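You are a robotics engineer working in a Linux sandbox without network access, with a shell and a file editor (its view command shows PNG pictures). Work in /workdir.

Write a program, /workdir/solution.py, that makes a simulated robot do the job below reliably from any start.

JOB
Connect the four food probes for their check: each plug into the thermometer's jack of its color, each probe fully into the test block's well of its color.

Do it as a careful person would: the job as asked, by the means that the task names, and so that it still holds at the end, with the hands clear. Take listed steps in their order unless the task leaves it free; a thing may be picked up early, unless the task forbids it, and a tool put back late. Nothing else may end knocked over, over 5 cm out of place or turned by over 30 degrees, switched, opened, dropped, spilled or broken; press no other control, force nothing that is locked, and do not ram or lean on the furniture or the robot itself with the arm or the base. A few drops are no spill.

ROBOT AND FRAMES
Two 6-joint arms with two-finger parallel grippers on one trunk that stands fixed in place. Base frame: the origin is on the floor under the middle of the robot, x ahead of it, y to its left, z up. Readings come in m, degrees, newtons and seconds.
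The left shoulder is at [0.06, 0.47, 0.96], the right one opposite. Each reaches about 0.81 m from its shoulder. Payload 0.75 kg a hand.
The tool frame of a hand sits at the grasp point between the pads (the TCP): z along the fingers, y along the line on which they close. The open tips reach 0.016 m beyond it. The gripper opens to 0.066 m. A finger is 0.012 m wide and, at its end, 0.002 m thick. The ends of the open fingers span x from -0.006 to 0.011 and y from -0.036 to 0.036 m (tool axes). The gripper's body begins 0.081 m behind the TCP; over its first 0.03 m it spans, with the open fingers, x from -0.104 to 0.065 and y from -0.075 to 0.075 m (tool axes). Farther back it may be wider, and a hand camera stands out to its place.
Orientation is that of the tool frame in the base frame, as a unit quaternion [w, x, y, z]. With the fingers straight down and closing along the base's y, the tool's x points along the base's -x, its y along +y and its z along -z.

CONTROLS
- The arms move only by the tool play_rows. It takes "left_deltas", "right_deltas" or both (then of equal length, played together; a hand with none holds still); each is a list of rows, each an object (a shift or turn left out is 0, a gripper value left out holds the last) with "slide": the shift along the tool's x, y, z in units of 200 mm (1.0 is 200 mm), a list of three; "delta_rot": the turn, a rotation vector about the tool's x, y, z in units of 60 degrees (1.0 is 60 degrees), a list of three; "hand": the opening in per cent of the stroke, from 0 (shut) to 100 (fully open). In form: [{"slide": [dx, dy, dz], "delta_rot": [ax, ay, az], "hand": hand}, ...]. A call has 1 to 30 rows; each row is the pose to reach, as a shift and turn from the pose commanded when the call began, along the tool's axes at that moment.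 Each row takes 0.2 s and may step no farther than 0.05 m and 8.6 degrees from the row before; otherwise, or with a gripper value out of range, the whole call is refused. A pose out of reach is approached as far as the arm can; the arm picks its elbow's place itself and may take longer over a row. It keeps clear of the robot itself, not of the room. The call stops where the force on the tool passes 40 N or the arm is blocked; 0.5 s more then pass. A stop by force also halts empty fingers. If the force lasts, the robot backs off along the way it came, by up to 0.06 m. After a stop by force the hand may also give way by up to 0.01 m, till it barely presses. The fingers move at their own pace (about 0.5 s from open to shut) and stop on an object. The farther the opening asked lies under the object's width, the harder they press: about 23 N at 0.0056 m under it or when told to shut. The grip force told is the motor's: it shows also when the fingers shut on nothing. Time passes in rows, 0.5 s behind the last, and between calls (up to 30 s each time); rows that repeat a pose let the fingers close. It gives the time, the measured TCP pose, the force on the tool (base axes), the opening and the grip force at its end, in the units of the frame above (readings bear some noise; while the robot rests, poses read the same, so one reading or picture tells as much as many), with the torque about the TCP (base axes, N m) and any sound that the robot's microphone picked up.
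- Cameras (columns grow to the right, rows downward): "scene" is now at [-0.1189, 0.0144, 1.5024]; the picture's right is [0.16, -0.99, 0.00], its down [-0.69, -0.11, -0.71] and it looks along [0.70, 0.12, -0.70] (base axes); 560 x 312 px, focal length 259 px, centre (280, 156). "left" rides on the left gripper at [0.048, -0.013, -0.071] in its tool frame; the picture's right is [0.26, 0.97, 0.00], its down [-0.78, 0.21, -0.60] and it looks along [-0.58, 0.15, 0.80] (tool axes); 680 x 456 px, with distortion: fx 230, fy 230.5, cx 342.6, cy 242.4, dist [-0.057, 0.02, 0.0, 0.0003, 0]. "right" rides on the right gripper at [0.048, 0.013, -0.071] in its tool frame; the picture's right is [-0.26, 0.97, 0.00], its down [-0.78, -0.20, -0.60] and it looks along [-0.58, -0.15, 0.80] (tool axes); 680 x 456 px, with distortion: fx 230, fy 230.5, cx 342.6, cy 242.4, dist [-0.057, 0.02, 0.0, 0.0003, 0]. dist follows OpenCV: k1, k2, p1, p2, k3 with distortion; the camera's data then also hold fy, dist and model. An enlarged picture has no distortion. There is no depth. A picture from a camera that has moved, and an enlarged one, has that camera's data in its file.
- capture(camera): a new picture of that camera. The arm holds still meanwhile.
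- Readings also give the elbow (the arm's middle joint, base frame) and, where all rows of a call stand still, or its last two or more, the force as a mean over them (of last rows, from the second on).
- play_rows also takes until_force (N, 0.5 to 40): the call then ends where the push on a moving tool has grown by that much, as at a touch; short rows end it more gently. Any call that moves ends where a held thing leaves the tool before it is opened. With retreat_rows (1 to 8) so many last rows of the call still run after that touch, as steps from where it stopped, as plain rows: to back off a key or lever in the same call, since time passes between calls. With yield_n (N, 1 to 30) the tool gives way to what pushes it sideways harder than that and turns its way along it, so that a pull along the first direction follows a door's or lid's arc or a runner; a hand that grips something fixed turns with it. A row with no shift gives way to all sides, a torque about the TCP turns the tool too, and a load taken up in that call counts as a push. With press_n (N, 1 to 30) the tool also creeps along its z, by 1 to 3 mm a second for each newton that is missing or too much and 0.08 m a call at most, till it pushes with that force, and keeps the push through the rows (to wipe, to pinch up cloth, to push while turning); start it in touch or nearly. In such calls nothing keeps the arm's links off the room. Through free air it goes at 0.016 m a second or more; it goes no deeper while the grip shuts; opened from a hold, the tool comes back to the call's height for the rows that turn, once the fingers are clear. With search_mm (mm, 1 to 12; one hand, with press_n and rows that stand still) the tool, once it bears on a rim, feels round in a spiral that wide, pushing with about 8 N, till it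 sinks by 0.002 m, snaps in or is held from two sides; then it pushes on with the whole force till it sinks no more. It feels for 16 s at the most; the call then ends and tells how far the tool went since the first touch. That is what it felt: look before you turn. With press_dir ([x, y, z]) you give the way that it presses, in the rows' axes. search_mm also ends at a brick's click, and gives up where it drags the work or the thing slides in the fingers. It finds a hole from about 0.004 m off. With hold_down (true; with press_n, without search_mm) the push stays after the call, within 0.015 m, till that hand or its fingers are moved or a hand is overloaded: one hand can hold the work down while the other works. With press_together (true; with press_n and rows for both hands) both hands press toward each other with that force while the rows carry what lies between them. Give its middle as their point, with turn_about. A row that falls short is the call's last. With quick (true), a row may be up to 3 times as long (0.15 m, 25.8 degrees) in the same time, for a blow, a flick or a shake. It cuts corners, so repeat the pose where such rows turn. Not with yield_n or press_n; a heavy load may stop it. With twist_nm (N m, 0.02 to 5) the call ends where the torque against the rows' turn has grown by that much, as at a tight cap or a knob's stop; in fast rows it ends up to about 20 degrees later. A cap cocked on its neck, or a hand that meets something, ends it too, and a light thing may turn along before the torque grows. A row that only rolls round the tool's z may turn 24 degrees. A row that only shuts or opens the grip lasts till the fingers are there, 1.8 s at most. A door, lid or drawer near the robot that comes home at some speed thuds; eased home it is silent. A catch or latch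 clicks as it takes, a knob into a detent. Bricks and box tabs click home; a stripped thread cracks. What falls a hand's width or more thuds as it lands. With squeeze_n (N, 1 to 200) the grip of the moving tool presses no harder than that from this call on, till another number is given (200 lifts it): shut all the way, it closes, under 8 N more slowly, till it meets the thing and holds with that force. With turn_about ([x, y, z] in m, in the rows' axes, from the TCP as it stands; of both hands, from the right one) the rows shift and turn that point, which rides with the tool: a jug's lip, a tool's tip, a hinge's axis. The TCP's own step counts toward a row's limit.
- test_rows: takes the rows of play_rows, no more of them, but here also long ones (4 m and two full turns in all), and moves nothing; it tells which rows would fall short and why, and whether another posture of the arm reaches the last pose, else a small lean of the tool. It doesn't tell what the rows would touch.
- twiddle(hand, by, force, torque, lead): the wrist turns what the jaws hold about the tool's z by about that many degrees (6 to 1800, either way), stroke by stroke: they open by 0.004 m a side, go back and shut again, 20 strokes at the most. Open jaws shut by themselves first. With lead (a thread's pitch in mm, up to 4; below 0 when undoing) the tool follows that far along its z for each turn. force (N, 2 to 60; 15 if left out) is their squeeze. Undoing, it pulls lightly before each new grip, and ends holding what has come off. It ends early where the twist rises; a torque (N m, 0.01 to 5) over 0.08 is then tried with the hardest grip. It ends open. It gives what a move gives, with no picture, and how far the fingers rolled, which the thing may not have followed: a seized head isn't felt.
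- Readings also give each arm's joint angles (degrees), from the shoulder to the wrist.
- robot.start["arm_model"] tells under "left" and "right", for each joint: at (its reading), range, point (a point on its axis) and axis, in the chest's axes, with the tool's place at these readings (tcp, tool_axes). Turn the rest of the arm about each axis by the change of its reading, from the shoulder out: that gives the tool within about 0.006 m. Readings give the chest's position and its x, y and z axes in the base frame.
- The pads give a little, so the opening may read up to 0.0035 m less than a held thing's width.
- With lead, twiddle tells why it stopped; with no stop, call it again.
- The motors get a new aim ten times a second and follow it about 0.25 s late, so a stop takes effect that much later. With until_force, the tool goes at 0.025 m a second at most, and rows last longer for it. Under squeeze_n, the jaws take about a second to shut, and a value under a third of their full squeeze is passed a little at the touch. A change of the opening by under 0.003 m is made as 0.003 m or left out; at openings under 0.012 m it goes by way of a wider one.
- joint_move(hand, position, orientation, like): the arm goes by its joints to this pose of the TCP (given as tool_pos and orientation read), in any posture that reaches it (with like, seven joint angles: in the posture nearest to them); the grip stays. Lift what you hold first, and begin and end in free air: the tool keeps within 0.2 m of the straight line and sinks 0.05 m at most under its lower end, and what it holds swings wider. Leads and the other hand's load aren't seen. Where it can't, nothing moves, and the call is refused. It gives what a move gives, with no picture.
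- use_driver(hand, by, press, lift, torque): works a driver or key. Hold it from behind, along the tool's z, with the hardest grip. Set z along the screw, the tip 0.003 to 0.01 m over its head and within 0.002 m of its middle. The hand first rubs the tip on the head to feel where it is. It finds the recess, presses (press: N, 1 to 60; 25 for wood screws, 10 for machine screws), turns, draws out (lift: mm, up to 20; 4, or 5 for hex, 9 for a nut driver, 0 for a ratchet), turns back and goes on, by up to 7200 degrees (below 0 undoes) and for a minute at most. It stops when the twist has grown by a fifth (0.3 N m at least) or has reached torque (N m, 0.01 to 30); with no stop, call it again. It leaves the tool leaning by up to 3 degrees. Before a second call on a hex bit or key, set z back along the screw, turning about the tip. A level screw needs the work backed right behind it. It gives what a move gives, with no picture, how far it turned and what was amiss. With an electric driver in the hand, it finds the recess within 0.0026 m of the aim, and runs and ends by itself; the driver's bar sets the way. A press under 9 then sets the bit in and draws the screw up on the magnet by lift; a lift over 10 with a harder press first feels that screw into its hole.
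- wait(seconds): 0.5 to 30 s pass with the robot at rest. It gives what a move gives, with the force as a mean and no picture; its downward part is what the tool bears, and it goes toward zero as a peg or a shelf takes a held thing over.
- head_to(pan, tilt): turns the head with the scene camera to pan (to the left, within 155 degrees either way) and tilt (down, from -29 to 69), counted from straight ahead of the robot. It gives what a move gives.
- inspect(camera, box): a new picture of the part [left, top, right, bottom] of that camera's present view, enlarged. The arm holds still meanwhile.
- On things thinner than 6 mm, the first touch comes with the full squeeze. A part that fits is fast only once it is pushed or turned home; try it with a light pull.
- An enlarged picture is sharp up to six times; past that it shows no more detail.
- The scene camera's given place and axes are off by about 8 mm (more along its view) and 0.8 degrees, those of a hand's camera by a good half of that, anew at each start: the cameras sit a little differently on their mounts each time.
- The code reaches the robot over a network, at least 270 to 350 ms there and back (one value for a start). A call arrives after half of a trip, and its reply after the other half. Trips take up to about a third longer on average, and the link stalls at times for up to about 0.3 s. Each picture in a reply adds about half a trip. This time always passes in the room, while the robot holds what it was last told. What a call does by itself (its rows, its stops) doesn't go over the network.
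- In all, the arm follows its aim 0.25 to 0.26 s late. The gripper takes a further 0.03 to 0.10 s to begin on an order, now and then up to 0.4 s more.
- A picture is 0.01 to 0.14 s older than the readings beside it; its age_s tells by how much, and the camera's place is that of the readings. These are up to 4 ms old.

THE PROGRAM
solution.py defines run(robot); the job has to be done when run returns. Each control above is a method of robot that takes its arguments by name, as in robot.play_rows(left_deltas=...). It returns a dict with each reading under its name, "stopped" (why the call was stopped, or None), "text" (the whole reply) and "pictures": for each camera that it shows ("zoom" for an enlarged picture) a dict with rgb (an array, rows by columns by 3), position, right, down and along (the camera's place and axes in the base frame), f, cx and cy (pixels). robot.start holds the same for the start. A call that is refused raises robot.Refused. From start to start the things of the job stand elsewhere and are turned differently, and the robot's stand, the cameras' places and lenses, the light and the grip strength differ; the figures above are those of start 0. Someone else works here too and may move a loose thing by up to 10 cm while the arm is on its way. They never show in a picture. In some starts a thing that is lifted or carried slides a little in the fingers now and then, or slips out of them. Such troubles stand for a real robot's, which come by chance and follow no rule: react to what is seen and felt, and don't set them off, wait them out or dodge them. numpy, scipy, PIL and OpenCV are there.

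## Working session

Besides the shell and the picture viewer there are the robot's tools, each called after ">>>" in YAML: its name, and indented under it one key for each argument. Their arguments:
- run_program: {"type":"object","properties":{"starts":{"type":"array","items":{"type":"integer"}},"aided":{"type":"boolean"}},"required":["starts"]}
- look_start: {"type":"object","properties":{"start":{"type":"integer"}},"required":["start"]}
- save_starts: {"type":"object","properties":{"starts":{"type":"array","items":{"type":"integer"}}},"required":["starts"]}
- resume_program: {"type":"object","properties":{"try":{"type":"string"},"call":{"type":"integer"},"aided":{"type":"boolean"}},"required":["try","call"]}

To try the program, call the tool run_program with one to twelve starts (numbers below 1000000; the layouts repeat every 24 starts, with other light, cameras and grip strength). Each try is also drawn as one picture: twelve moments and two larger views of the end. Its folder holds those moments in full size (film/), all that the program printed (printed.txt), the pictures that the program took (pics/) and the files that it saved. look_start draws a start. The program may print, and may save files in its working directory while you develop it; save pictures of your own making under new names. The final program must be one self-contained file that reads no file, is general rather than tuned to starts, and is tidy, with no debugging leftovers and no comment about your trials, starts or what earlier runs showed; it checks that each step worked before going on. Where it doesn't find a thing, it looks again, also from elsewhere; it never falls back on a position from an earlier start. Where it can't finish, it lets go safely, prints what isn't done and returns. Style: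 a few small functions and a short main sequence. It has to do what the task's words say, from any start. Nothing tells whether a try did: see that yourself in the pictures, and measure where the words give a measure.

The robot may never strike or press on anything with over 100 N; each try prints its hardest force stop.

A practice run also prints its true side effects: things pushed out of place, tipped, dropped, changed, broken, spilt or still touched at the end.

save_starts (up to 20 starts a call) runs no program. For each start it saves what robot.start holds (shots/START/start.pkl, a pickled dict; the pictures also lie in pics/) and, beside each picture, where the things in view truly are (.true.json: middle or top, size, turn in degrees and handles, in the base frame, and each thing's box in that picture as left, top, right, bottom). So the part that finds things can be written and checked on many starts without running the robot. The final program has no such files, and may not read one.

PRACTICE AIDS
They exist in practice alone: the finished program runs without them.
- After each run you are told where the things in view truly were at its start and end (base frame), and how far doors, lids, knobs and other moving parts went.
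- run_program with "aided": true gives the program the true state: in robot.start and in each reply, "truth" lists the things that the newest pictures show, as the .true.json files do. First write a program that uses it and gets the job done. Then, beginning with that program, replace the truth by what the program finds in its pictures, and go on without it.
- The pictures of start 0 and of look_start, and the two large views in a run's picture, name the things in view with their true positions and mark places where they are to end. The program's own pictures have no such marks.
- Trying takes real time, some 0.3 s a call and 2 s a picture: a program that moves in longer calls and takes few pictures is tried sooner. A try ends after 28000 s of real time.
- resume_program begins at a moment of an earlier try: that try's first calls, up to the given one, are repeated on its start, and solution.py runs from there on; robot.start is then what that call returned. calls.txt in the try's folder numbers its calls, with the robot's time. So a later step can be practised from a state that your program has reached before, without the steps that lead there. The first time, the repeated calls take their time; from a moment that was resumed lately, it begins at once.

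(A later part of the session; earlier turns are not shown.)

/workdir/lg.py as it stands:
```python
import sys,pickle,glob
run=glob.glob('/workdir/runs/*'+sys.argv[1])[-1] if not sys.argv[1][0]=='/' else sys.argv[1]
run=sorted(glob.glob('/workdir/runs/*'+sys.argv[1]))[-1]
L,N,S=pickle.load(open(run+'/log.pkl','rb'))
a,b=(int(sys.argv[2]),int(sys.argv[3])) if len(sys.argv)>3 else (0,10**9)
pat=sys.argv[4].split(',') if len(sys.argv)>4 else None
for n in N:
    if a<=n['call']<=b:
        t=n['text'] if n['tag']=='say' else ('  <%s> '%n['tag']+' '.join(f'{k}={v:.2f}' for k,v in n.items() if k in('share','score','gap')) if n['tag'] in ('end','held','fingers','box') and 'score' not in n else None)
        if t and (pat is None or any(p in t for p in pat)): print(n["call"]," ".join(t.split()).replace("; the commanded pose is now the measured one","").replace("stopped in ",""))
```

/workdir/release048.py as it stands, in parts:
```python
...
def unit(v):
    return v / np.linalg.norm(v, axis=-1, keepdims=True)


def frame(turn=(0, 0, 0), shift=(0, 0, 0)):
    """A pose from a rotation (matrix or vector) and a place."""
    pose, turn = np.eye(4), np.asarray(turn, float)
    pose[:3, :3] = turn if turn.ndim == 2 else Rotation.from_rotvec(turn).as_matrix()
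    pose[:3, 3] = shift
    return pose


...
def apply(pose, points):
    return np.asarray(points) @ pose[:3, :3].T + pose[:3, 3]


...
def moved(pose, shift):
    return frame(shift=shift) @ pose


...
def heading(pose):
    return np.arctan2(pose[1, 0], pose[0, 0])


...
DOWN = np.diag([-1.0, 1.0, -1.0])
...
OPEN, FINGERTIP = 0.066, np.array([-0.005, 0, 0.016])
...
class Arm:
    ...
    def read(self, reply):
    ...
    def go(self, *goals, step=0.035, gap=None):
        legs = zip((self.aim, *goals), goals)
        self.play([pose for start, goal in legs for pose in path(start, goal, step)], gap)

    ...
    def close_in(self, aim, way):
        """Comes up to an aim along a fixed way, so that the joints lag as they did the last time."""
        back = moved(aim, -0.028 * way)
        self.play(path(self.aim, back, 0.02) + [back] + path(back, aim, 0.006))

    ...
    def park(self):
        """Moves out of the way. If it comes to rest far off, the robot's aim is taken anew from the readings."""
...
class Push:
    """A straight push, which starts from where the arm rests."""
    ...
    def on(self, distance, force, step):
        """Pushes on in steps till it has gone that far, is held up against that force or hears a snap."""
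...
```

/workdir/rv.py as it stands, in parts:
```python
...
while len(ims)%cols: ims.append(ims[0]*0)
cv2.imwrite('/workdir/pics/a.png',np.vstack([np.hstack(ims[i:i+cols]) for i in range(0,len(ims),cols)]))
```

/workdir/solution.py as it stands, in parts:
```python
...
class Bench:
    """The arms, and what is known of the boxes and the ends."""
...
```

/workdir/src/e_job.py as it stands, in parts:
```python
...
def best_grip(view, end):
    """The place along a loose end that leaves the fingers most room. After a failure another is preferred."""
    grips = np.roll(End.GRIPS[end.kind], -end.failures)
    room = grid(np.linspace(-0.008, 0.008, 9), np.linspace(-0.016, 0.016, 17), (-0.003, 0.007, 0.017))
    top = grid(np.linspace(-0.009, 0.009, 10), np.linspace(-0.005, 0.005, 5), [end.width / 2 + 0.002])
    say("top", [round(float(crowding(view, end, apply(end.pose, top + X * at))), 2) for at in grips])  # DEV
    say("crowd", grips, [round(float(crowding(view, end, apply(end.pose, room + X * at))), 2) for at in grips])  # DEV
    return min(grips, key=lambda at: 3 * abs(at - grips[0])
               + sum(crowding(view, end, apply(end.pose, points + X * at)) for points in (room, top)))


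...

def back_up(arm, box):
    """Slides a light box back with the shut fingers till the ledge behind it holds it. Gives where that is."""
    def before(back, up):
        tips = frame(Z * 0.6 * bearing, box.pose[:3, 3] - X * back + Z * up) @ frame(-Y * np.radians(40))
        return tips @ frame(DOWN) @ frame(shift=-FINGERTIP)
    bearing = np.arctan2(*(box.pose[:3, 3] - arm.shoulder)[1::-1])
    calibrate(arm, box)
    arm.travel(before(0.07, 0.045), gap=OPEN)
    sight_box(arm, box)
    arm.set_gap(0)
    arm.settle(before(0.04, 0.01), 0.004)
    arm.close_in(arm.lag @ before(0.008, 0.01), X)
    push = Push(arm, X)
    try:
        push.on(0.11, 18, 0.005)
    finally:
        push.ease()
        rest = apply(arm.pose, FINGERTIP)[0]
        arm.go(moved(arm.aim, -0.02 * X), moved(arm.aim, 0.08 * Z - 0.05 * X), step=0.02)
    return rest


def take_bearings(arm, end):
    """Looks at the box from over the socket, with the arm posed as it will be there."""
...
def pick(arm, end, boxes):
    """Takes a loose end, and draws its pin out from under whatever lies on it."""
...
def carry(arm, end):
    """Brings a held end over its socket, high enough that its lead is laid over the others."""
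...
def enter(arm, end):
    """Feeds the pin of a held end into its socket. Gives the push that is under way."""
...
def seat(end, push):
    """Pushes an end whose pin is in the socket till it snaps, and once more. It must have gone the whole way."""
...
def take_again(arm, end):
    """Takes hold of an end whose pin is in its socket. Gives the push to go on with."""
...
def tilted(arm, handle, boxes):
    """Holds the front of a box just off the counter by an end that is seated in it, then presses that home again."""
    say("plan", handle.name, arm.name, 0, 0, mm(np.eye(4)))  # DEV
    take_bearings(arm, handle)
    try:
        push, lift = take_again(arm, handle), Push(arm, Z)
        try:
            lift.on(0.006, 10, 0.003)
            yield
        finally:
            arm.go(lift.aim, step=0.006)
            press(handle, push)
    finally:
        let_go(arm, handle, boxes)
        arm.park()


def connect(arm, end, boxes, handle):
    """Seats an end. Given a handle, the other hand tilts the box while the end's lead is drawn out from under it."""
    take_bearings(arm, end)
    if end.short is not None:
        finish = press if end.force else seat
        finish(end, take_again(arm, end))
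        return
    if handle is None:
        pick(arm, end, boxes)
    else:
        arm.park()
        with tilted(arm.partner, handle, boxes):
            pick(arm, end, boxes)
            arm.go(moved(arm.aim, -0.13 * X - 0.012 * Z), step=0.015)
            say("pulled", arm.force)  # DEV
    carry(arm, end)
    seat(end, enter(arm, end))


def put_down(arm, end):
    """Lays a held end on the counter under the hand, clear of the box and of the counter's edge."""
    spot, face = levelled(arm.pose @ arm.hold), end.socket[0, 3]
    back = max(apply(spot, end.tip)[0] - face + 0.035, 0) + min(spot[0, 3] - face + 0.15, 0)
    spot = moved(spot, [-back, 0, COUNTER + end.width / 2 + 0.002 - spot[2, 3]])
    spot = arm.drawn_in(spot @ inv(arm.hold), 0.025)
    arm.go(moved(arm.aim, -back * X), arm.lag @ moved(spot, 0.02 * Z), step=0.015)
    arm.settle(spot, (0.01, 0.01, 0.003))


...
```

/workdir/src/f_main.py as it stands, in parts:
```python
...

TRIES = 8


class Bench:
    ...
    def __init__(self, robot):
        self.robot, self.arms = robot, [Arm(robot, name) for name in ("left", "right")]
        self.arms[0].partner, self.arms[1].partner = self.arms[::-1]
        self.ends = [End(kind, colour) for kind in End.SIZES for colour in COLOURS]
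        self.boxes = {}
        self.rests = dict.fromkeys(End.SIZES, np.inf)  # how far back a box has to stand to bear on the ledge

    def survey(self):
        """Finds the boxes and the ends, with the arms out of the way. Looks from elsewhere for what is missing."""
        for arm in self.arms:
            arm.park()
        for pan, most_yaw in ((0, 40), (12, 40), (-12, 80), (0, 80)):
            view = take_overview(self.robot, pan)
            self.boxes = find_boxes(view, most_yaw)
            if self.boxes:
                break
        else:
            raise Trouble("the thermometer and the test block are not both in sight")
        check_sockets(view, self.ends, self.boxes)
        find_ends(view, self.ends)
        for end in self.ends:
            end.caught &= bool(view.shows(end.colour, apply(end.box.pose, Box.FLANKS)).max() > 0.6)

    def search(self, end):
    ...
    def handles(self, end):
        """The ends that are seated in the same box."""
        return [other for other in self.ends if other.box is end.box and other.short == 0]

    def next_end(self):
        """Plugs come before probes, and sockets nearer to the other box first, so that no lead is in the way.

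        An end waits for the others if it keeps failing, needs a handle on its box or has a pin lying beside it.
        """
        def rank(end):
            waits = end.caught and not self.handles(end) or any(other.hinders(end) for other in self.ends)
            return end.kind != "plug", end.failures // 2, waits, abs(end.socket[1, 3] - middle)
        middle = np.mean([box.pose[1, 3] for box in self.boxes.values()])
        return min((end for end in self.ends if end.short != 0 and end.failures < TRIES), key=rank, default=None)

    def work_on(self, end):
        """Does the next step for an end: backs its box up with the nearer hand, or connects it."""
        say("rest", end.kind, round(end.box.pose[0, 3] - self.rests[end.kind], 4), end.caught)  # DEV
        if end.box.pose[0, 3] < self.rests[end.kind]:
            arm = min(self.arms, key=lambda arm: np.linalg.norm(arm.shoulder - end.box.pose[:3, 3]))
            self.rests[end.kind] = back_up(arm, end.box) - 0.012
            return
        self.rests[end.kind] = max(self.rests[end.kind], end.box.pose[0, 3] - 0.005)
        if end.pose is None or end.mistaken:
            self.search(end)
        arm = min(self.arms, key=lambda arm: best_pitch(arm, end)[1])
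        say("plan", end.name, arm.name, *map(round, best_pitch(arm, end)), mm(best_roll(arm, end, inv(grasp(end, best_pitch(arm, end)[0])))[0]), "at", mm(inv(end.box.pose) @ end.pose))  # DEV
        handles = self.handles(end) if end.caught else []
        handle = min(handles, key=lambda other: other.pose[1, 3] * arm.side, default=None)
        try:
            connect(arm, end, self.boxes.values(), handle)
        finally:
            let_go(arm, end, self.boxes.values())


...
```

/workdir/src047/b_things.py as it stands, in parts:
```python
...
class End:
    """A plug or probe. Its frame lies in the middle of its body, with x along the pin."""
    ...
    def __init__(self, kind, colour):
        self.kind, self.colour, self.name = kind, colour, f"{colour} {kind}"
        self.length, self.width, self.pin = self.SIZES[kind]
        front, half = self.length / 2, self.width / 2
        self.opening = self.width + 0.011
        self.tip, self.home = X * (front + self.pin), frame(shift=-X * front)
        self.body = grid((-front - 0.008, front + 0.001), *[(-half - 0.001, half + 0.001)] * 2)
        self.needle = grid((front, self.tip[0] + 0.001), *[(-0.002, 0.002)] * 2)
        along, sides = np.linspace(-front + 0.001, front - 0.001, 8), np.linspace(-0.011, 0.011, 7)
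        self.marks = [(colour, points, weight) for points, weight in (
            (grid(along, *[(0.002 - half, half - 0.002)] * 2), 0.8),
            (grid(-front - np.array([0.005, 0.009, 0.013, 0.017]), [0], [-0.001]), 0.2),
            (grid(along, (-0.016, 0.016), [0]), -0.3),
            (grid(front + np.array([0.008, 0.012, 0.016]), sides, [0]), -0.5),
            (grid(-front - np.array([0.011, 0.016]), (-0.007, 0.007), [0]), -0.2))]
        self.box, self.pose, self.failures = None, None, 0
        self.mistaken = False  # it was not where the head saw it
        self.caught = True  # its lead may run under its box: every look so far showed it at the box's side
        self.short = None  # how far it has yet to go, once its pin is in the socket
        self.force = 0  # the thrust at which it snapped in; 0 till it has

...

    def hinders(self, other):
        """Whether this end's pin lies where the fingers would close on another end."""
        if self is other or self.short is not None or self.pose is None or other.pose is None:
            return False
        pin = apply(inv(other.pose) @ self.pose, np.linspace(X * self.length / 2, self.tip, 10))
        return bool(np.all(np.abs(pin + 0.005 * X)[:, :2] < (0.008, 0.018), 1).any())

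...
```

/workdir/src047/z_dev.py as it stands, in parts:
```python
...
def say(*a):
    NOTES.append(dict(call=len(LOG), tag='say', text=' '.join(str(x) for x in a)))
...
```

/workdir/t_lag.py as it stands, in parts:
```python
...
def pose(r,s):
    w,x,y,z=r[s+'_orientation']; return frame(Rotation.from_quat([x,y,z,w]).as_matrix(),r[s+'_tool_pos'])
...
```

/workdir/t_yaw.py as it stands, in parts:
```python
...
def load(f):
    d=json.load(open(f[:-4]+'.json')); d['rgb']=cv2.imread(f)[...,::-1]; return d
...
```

```bash
cd /workdir && rm -rf src048 && cp -r src src048 && python3 - <<'EOF'
import re
def sub(f,a,b):
    s=open(f).read(); assert s.count(a)==1,(f,a,s.count(a)); open(f,'w').write(s.replace(a,b))
B,E,F='src/b_things.py','src/e_job.py','src/f_main.py'
sub(B,'''        self.box, self.pose, self.failures = None, None, 0
''','''        self.box, self.pose, self.failures = None, None, 0
        self.grips = []  # the places along it where the fingers can close
        self.balks = 0  # attempts in a row that did not get it off the counter
''')
sub(B,'''    def hinders(self, other):
        """Whether this end's pin lies where the fingers would close on another end."""
''','''    def hinders(self, other, at):
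        """Whether this end's pin lies where the fingers would close on a place along another end."""
''')
sub(B,'np.abs(pin + 0.005 * X)','np.abs(pin - at * X)')
sub(E,'grips = np.roll(End.GRIPS[end.kind], -end.failures)','grips = np.roll(end.grips or End.GRIPS[end.kind], -end.failures)')
sub(E,'''def back_up(arm, box):
    """Slides a light box back with the shut fingers till the ledge behind it holds it. Gives where that is."""
    def before(back, up):
        tips = frame(Z * 0.6 * bearing, box.pose[:3, 3] - X * back + Z * up) @ frame(-Y * np.radians(40))
        return tips @ frame(DOWN) @ frame(shift=-FINGERTIP)
    bearing = np.arctan2(*(box.pose[:3, 3] - arm.shoulder)[1::-1])
''','''def back_up(arm, box, spot, way):
    """Slides a light box back with the shut fingers till the ledge behind it holds it. Gives where that is."""
    def before(back, up):
        tips = frame(Z * 0.6 * bearing, spot - way * back + Z * up) @ frame(-Y * np.radians(40))
        return tips @ frame(DOWN) @ frame(shift=-FINGERTIP)
    bearing = np.arctan2(*(spot - arm.shoulder)[1::-1])
''')
sub(E,'''    arm.close_in(arm.lag @ before(0.008, 0.01), X)
    push = Push(arm, X)
    try:
        push.on(0.11, 18, 0.005)''','''    arm.close_in(arm.lag @ before(0.008, 0.01), way)
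    push = Push(arm, way)
    try:
        push.on(0.13, 18, 0.005)''')
sub(E,'arm.go(moved(arm.aim, -0.02 * X), moved(arm.aim, 0.08 * Z - 0.05 * X), step=0.02)','arm.go(moved(arm.aim, -0.02 * way), moved(arm.aim, 0.08 * Z - 0.05 * way), step=0.02)')
sub(E,'''        push, lift = take_again(arm, handle), Push(arm, Z)
        try:
            lift.on(0.006, 10, 0.003)
''','''        push, lift = take_again(arm, handle), Push(arm, unit(Z - 0.27 * X))
        try:
            lift.on(0.012, 18, 0.004)
            say("lifted", round(lift.gone * 1e3, 1), arm.force)  # DEV
''')
sub(E,'''            say("pulled", arm.force)  # DEV
    carry(arm, end)''','''            say("pulled", arm.force)  # DEV
    end.balks = 0
    carry(arm, end)''')
sub(E,'apply(spot, end.tip)[0] - face + 0.035','apply(spot, end.tip)[0] - face + 0.07')
sub(F,'''        self.rests = dict.fromkeys(End.SIZES, np.inf)  # how far back a box has to stand to bear on the ledge
''','''        self.rests = dict.fromkeys(End.SIZES, np.inf)  # how far back a box has to stand to bear on the ledge
        self.shoves = 0  # pushes on a box since the last work on an end
''')
sub(F,'''        for end in self.ends:
            end.caught &=''','''        for end in self.ends:
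            end.grips = [at for at in End.GRIPS[end.kind] if not any(other.hinders(end, at) for other in self.ends)]
            end.caught &=''')
sub(F,'''        An end waits for the others if it keeps failing, needs a handle on its box or has a pin lying beside it.
''','''        An end waits for the others if it can't be picked up, needs a handle on its box or has a pin all along it.
''')
sub(F,'''            waits = end.caught and not self.handles(end) or any(other.hinders(end) for other in self.ends)
            return end.kind != "plug", end.failures // 2, waits,''','''            waits = end.caught and not self.handles(end) or not end.grips
            return end.kind != "plug", end.balks // 2, waits,''')
s=open(F).read()
a=s.index('    def work_on(self, end):'); b=s.index('        if end.pose is None or end.mistaken:')
s=s[:a]+'''    def shove(self, kind):
        """Backs a box up with the nearer hand. One that has come to stand askew is pushed at its forward end."""
        box, yaw = self.boxes[kind], heading(self.boxes[kind].pose)
        spot, way = box.pose[:3, 3], X
        if abs(yaw) > ASKEW and np.isfinite(self.rests[kind]):
            spot, way = apply(box.pose, Y * 0.07 * np.sign(yaw)), box.pose[:3, 0]
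        arm = min(self.arms, key=lambda arm: np.linalg.norm(arm.shoulder - spot))
        self.shoves += 1
        self.rests[kind] = back_up(arm, box, spot, way) - 0.012

    def work_on(self, end):
        """Does the next step for an end: sets its box square against the ledge, or connects it."""
        say("rest", end.kind, round(end.box.pose[0, 3] - self.rests[end.kind], 4), round(np.degrees(heading(end.box.pose))), end.caught, end.grips)  # DEV
        loose = end.box.pose[0, 3] < self.rests[end.kind] or abs(heading(end.box.pose)) > ASKEW
        if loose and self.shoves < 3:
            self.shove(end.kind)
            return
        self.rests[end.kind] = max(self.rests[end.kind], end.box.pose[0, 3] - 0.005)
        self.shoves, end.balks = 0, end.balks + 1
'''+s[b:]
s=s.replace('TRIES = 8\n','TRIES, ASKEW = 8, np.radians(4)\n')
open(F,'w').write(s)
EOF
cat mkx.sh mkr.sh; ls dev
```

```text
#!/bin/bash
# mkx.sh RUN CALL experiment.py : the run's own program, replayed, then the experiment
cd /workdir; (cat runs/$1/solution.py; echo; echo "RUN, CALL = '$1', $2"; cat $3 dev/replay.py) > solution.py
#!/bin/bash
# mkr.sh RUN CALL : the present source, going on from a moment of RUN where both hands are empty
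cd /workdir; (cat src/[a-y]_*.py src/z_dev.py; echo; echo "RUN, CALL = '$1', $2"; cat dev/resume.py) > solution.py
arm.py
cases.py
chain.py
e1.py
e2.py
e3.py
e4.py
e5.py
e6.py
e7.py
e8.py
ends.pkl
fingers.pkl
force1.py
kin.py
lib.py
lib0.py
mounts.pkl
replay.py
resume.py
shape.py
sol_014.py
src_014
util.py
vis.py
x1.py
x2.py
x3.py
x4.py
x5.py
x6.py
```

```bash
cd /workdir && cat dev/resume.py; cat dev/replay.py; sed -n 126,137p runs/048_start488/calls.txt; sed -n 300,308p runs/048_start483/calls.txt; ls shots | tr '\n' ' '
```

```text
_L,_N,_S=pickle.load(open(f'/workdir/runs/{RUN}/log.pkl','rb'))
for _p in _S['pictures'].values(): _p['rgb']=np.zeros((456,680,3))
_init=Bench.__init__
def _init2(self,robot):
    now=robot.start; robot.start=_S; _init(self,robot)
    last=[r for _,_,r in _L[:CALL] if 'left_tool_pos' in r][-1]
    for arm in self.arms: arm.read(last); arm.aim=arm.pose
    for end in self.ends: end.short=0
    self.rests=dict.fromkeys(End.SIZES,0.0)
Bench.__init__=_init2


import glob, sys
class Done(BaseException): pass
class Replay:
    """Serves the first n logged replies, then hands the program's state to an experiment."""
    def __init__(s, robot, run, n, experiment):
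        s.robot, s.n, s.i, s.k, s.experiment, s.state = robot, n, 0, 0, experiment, 'replay'
        s.L, _, start = pickle.load(open(f'/workdir/runs/{run}/log.pkl', 'rb'))
        s.files = sorted((f for f in glob.glob(f'/workdir/runs/{run}/pics/*.png') if not f.split('/')[-1].startswith('000')),key=lambda f:int(f.split('/')[-1].split('_')[0]))
        s.start = start
        for c, p in start['pictures'].items(): p['rgb'] = np.zeros((456, 680, 3), np.uint8) if c != 'scene' else np.zeros((312, 560, 3), np.uint8)
        s.Refused = getattr(robot, 'Refused', KeyError)
    def __getattr__(s, name):
        def call(**k):
            if s.state == 'dead': raise Done()
            if s.state == 'replay' and s.i == s.n:
                s.state = 'live'
                if s.experiment:
                    f, v = sys._getframe(), {}
                    while f:
                        for a, b in f.f_locals.items():
                            v.setdefault(a, b); v.setdefault(type(b).__name__, b)
                        f = f.f_back
                    try: s.experiment(v)
                    finally: s.state = 'dead'
                    raise Done()
            if s.state == 'live': return getattr(s.robot, name)(**k)
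            nm, _, r = s.L[s.i]; s.i += 1
            assert nm == name, (s.i, nm, name)
            r = {**r, 'pictures': {c: dict(p) for c, p in r['pictures'].items()}}
            for p in r['pictures'].values():
                p['rgb'] = cv2.imread(s.files[s.k])[:, :, ::-1]; s.k += 1
            return r
        return call
def show(n0):
    for n in NOTES[n0:]:
        if n['tag'] == 'say': print(' '.join(n['text'].split()).replace('; the commanded pose is now the measured one', ''))
def run(robot):
    try: _run(Replay(Recorder(robot), RUN, CALL, experiment))
    except Done: pass
    finally: pickle.dump((LOG, NOTES, {}), open('log.pkl', 'wb'))
126 197.3 s inspect
127 199.0 s play_rows
128 200.8 s play_rows
129 202.4 s play_rows
130 203.6 s play_rows
131 205.0 s play_rows
132 206.5 s play_rows
133 210.2 s play_rows
134 211.5 s head_to
135 211.8 s capture
136 212.3 s inspect
137 212.7 s inspect
300 478.4 s play_rows
301 479.9 s play_rows
302 481.5 s play_rows
303 482.9 s play_rows
304 486.6 s play_rows
305 487.9 s head_to
306 488.2 s capture
307 488.8 s inspect
308 489.3 s inspect
0 1 10 11 12 13 14 15 16 17 18 19 2 20 21 22 23 3 4 5 6 7 8 9 
```

>>> save_starts:
  starts: [483,488]

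```text
shots/483: start.pkl, pics/000_scene.true.json, pics/000_right.true.json, pics/000_left.true.json
shots/488: start.pkl, pics/000_scene.true.json, pics/000_right.true.json, pics/000_left.true.json
```

```bash
cd /workdir && cat > dev/resume2.py <<'EOF'
_S=pickle.load(open(f'/workdir/shots/{START}/start.pkl','rb'))
_init=Bench.__init__
def _init2(self,robot):
    last=robot.wait(seconds=0.5); robot.start=_S; _init(self,robot)
    for arm in self.arms: arm.read(last); arm.aim=arm.pose
    for end in self.ends: end.short=0
    self.rests=dict.fromkeys(End.SIZES,REST)
Bench.__init__=_init2
_next=Bench.next_end
def _next2(self):
    if UNTIL and any(e.name==UNTIL and e.short==0 for e in self.ends): return None
    return _next(self)
Bench.next_end=_next2
EOF
cat > mk2.sh <<'EOF'
#!/bin/bash
# mk2.sh START REST UNTIL : the present source, going on from a moment (hands empty) of a release run
cd /workdir; (cat src/[a-y]_*.py src/z_dev.py; echo; echo "START, REST, UNTIL = $1, $2, '$3'"; cat dev/resume2.py) > solution.py
EOF
chmod +x mk2.sh; ./mk2.sh 488 0.445 "green plug"; ls shots/488
```

```text
pics
start.pkl
```

>>> resume_program:
  try: "048_start488"
  call: 133

```text
start 488: the program ran to its end; ended at 1340 s after 774 calls; force stops 4, the hardest at 52 N; side effects: none; picture: runs/050_start488/film.png
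truly, at the start (base frame, m): yellow lead middle [0.271, 0.116, 0.913]; yellow plug middle [0.271, 0.366, 0.916], turned -71.0 degrees; yellow probe middle [0.272, -0.161, 0.917], turned -150.0 degrees; blue lead middle [0.314, 0.068, 0.913]; blue plug middle [0.317, 0.318, 0.916], turned -82.0 degrees; blue probe middle [0.31, -0.208, 0.917], turned -176.0 degrees; red lead middle [0.335, -0.06, 0.913]; red plug middle [0.354, 0.19, 0.916], turned 94.0 degrees; red probe middle [0.311, -0.335, 0.917], turned 38.0 degrees; green lead middle [0.412, 0.024, 0.913]; green plug middle [0.418, 0.272, 0.918], turned -92.0 degrees; green probe middle [0.403, -0.252, 0.917], turned -148.0 degrees; bench thermometer middle [0.448, 0.111, 0.939], turned -79.0 degrees; test block middle [0.467, -0.132, 0.938], turned -89.0 degrees; pomegranate middle [0.6, -0.145, 0.954], turned -90.0 degrees; measuring jug middle [0.625, -0.01, 0.982], turned 20.0 degrees
truly, at the end (base frame, m): yellow lead middle [0.236, 0.012, 0.912]; yellow plug middle [0.424, 0.071, 0.941], turned 96.0 degrees; yellow probe middle [0.271, -0.17, 0.917], turned -174.0 degrees; blue lead middle [0.248, -0.023, 0.915]; blue plug middle [0.422, -0.001, 0.942], turned -99.0 degrees; blue probe middle [0.295, -0.177, 0.917], turned -144.0 degrees; red lead middle [0.29, -0.025, 0.917]; red plug middle [0.423, 0.107, 0.941], turned 103.0 degrees; red probe middle [0.348, -0.264, 0.917], turned 161.0 degrees; green lead middle [0.398, 0.044, 0.924]; green plug middle [0.424, 0.035, 0.941], turned 172.0 degrees; green probe middle [0.351, -0.145, 0.917], turned 151.0 degrees
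green plug: something lies in the fingers' way
green plug: stopped in row 2 (right hand): the force on the tool passed its limit at 52 N (the readings are from after the stop); the commanded pose is now the measured one
green plug: it slipped out of the fingers
green plug: stopped in row 4 (left hand): the force on the tool passed its limit at 44 N (the readings are from after the stop) (hand on the other arm); the commanded pose is now the measured one
green plug: stopped in row 3 (right hand): the force on the tool passed its limit at 51 N (the readings are from after the stop); the commanded pose is now the measured one
green plug: something lies in the fingers' way
green plug: it did not go fully home
Not connected: green probe, red probe, blue probe, yellow probe
```

```bash
cd /workdir && ls runs | tail -3 && python3 lg.py 050_start488 0 800 "plan,pulled,TROUBLE,rest,lifted"; cat vw.py
```

```text
048_start490
048_start491
050_start488
7 rest plug -0.0207 37 True [-0.005, -0.001, -0.008]
53 rest plug 0.0188 -3 True [-0.005, -0.001, -0.008]
53 plan green plug left 12 0 [0. 0. 0.] [0. 0. 0.] at [-35.1 25.7 -23.5] [ 0. 0. -20.7]
56 plan blue plug right 0 0 [0. 0. 0.] [0. 0. 0.]
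78 lifted 12.3 [ 6.2 11.9 -9. ]
99 TROUBLE green plug something lies in the fingers' way
105 rest plug -0.0026 1 True [-0.005, -0.001, -0.008]
130 rest plug 0.0159 -1 True [-0.005, -0.001, -0.008]
130 plan green plug left 12 0 [0. 0. 0.] [0. 0. 0.] at [-34.4 44.4 -23.5] [ 0. 0. -26.4]
133 plan blue plug right 0 0 [0. 0. 0.] [0. 0. 0.]
148 lifted 17.7 [ -0.9 -5.4 -11.2]
170 TROUBLE green plug row 2 (right hand): the force on the tool passed its limit at 52 N (the readings are from after the stop)
177 rest plug -0.0003 0 False [-0.005, -0.001, -0.008]
202 rest plug 0.0152 0 False [-0.005, -0.001, -0.008]
202 plan yellow plug left 12 0 [0. 0. 0.] [0. 0. 0.] at [-174.5 245.2 -23.5] [ 0. 0. 87.2]
241 rest plug 0.0047 -1 False [-0.005, -0.001, -0.008]
241 plan red plug left 12 0 [0. 0. 0.] [0. 0. 0.] at [-100.8 60.3 -23.5] [ 0. 0. 84.9]
277 rest plug 0.0054 -1 True [-0.005, -0.001, -0.008]
277 plan green plug left 12 0 [0. 0. 0.] [0. 0. 0.] at [-41.5 56.5 -23.5] [ 0. 0. 153.9]
280 plan blue plug right 0 0 [0. 0. 0.] [0. 0. 0.]
301 lifted 12.2 [ 1.5 0.1 -11.3]
319 TROUBLE green plug it slipped out of the fingers
324 rest plug -0.0267 -10 True [-0.005, -0.001, -0.008]
360 rest plug -0.0012 5 True [-0.005, -0.001, -0.008]
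382 rest plug 0.0146 -2 True [-0.005, -0.001, -0.008]
382 plan green plug left 12 0 [0. 0. 0.] [0. 0. 0.] at [-42.9 56.3 -23.5] [ 0. 0. -40.1]
385 plan blue plug right 0 0 [0. 0. 0.] [0. 0. 0.]
402 lifted 10.4 [ 4.3 5. -12.9]
417 TROUBLE green plug row 4 (left hand): the force on the tool passed its limit at 44 N (the readings are from after the stop) (hand on the other arm)
422 rest plug -0.0259 28 True [-0.005, -0.001, -0.008]
455 rest plug 0.0119 -7 True [-0.005, -0.001, -0.008]
481 rest plug 0.0139 2 True [-0.005, -0.001, -0.008]
481 plan green plug left 12 0 [0. 0. 0.] [0. 0. 0.] at [-44.1 52.3 -23.5] [ 0. 0. -37.6]
484 plan blue plug right 0 0 [0. 0. 0.] [0. 0. 0.]
498 lifted 14.6 [ 1.7 0.8 -12.6]
523 TROUBLE green plug row 3 (right hand): the force on the tool passed its limit at 51 N (the readings are from after the stop)
530 rest plug -0.0218 17 True [-0.005, -0.001, -0.008]
567 rest plug 0.0167 -2 True [-0.005, -0.001, -0.008]
567 plan green plug left 12 0 [0. 0. 0.] [0. 0. 0.] at [-36.8 88.9 -23.5] [ 0. 0. -43.]
570 plan blue plug right 0 0 [0. 0. 0.] [0. 0. 0.]
589 lifted 13.0 [ 5.4 4.9 -9.5]
607 TROUBLE green plug something lies in the fingers' way
612 rest plug 0.0038 -1 True [-0.005, -0.001, -0.008]
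612 plan green plug left 15 3 [0. 0. 0.] [0. 0. 0.] at [-37. 94.1 -23.5] [ 0. 0. -35.2]
615 plan blue plug right 0 0 [0. 0. 0.] [0. 0. 0.]
628 lifted 9.1 [ 3.6 2.8 -12.6]
639 pulled [ 1.9 -3.6 -0.2]
749 TROUBLE green plug it did not go fully home
754 rest plug 0.0057 -1 False [-0.005, -0.001, -0.008]
754 plan green plug left 15 3 [0. 0. 0.] [0. 0. 0.] at [-17. -18. 0.] [0. 0. 0.]
exec(open('dev/lib.py').read())
run=sorted(glob.glob('/workdir/runs/*'+sys.argv[1]))[-1].split('/')[-1]; L,N,S=load(run)
spec=sys.argv[2]; cols=int(sys.argv[3]) if len(sys.argv)>3 else 3; scale=float(sys.argv[4]) if len(sys.argv)>4 else 0.6
calls=[]
for part in spec.split(','):
    a,*b=part.split('-'); calls+=range(int(a),int(b[0] if b else a)+1)
ims=[]
for c in calls:
    if c>len(L) or not L[c-1][2]['pictures']: continue
    if L[c-1][1].get('camera')=='scene':
        if len(sys.argv)>5 and L[c-1][0]=='inspect': ims.append(cv2.imread(picfile(run,L,c)))
        continue
    ns=[n for n in N if n['call']==c and n['tag']!='say']
    n=dict(ns[-1]) if ns else dict(call=c,tag='',pts=None)
    if len(ns)>1: n['pts']=np.vstack([m['pts'] for m in ns if m['pts'] is not None]); n['first']=ns[0].get('share',0)
    ims.append(notepic(run,L,n,0.8))
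import os
if os.path.exists('pics/a.png'): os.remove('pics/a.png')
sheet(ims,cols,scale=scale)
```

```bash
cd /workdir && cat > sv.py <<'EOF'
import sys,glob,cv2,numpy as np
run=sys.argv[1]; cols=int(sys.argv[2]); sc=float(sys.argv[3]); a,b=(int(sys.argv[4]),int(sys.argv[5])) if len(sys.argv)>4 else (0,99)
fs=sorted((f for f in glob.glob(f'/workdir/runs/{run}/pics/*.png') if not f.split('/')[-1].startswith('000')),key=lambda f:int(f.split('/')[-1].split('_')[0]))
ims=[]
for i,f in enumerate(fs):
    if 'scene' in f:
        im=np.hstack([cv2.imread(fs[i+1]),cv2.imread(fs[i+2])]); h,w=im.shape[:2]
        im=im[:,int(w*.17):int(w*.85)]
        im=cv2.resize((255*(im/255)**.8).astype(np.uint8),(int(760*sc),int(312*sc)),interpolation=cv2.INTER_AREA)
        cv2.putText(im,str(len(ims)),(3,16),0,.6,(255,255,0),2); ims.append(im)
ims=ims[a:b]
while len(ims)%cols: ims.append(ims[0]*0)
cv2.imwrite('/workdir/pics/a.png',np.vstack([np.hstack(ims[i:i+cols]) for i in range(0,len(ims),cols)]))
EOF
python3 sv.py 050_start488 3 0.7
```

```text
(no output)
```

View /workdir/pics/a.png

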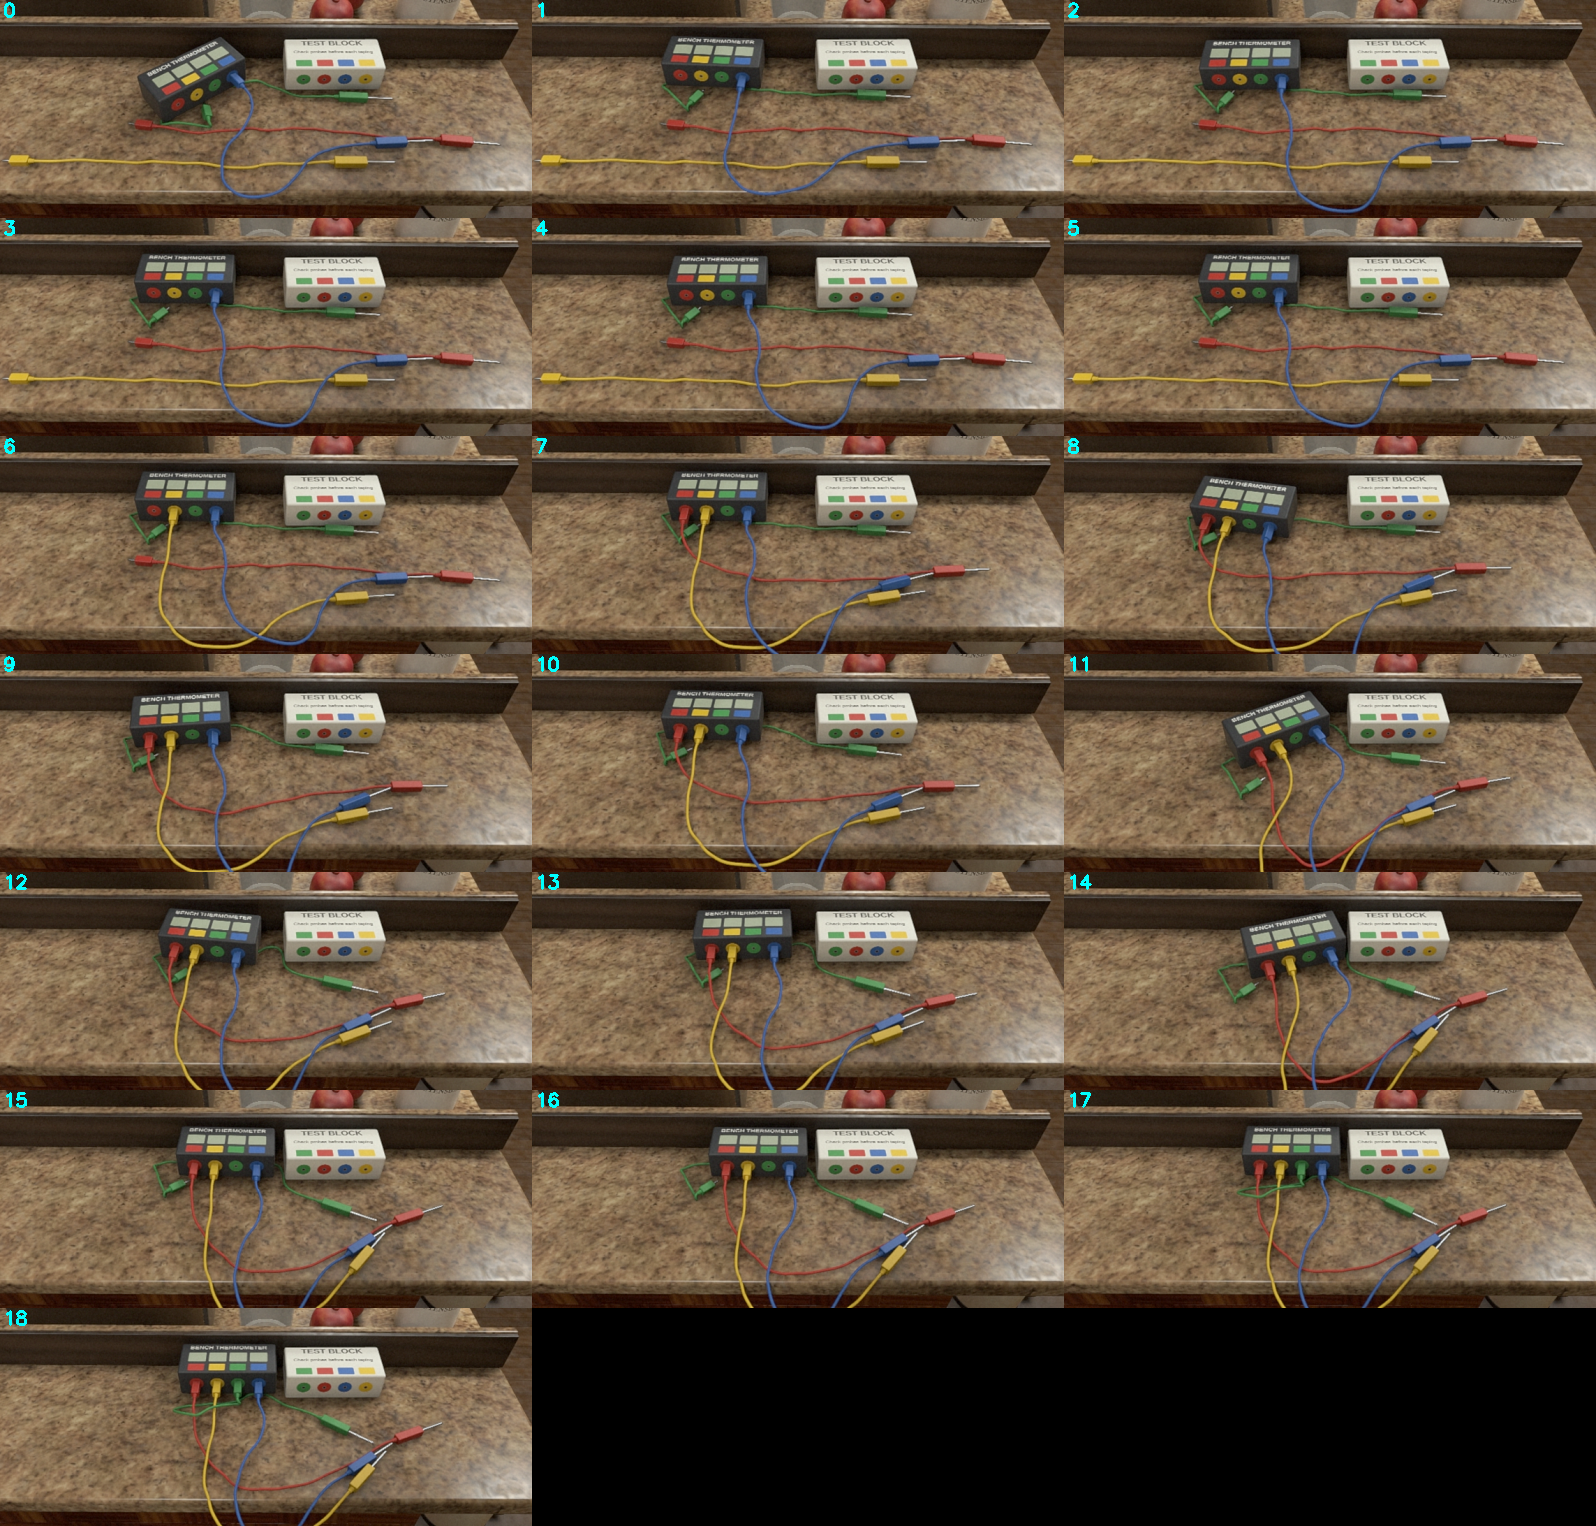

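```bash
cd /workdir && python3 - <<'EOF'
def sub(f,a,b):
    s=open(f).read(); assert s.count(a)==1,(f,a,s.count(a)); open(f,'w').write(s.replace(a,b))
B,E,F='src/b_things.py','src/e_job.py','src/f_main.py'
s=open(E).read()
a=s.index('def connect(arm, end, boxes, handle):'); b=s.index('def put_down(')
s=s[:a]+'''def pull_free(arm, end, boxes, handle):
    """Takes an end and draws its lead out from under its box, while the other hand tilts that by a handle."""
    room = (end.pose[1, 3] - handle.pose[1, 3]) * arm.side
    if room > 0.18:
        arm.park()
    else:
        pick(arm, end, boxes)
        arm.go(moved(arm.aim, (0.2 - room) * arm.side * Y), step=0.015)
    with tilted(arm.partner, handle, boxes):
        if arm.hold is None:
            pick(arm, end, boxes)
        arm.go(moved(arm.aim, -0.13 * X - 0.012 * Z), step=0.015)
        say("pulled", arm.force)  # DEV


def connect(arm, end, boxes, handle):
    """Seats an end. A handle is given if its lead runs under the box."""
    take_bearings(arm, end)
    if end.short is not None:
        finish = press if end.force else seat
        finish(end, take_again(arm, end))
        return
    if handle is None:
        pick(arm, end, boxes)
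    else:
        pull_free(arm, end, boxes, handle)
    end.balks = 0
    carry(arm, end)
    seat(end, enter(arm, end))


'''+s[b:]
open(E,'w').write(s)
sub(F,'end.balks // 2','end.balks // 3')
EOF
cat > dev/until.py <<'EOF'
_next=Bench.next_end
def _next2(self):
    if any(e.name=='green plug' and e.short==0 for e in self.ends): return None
    return _next(self)
Bench.next_end=_next2
EOF
./build.sh dev/until.py
```

```text
(no output)
```

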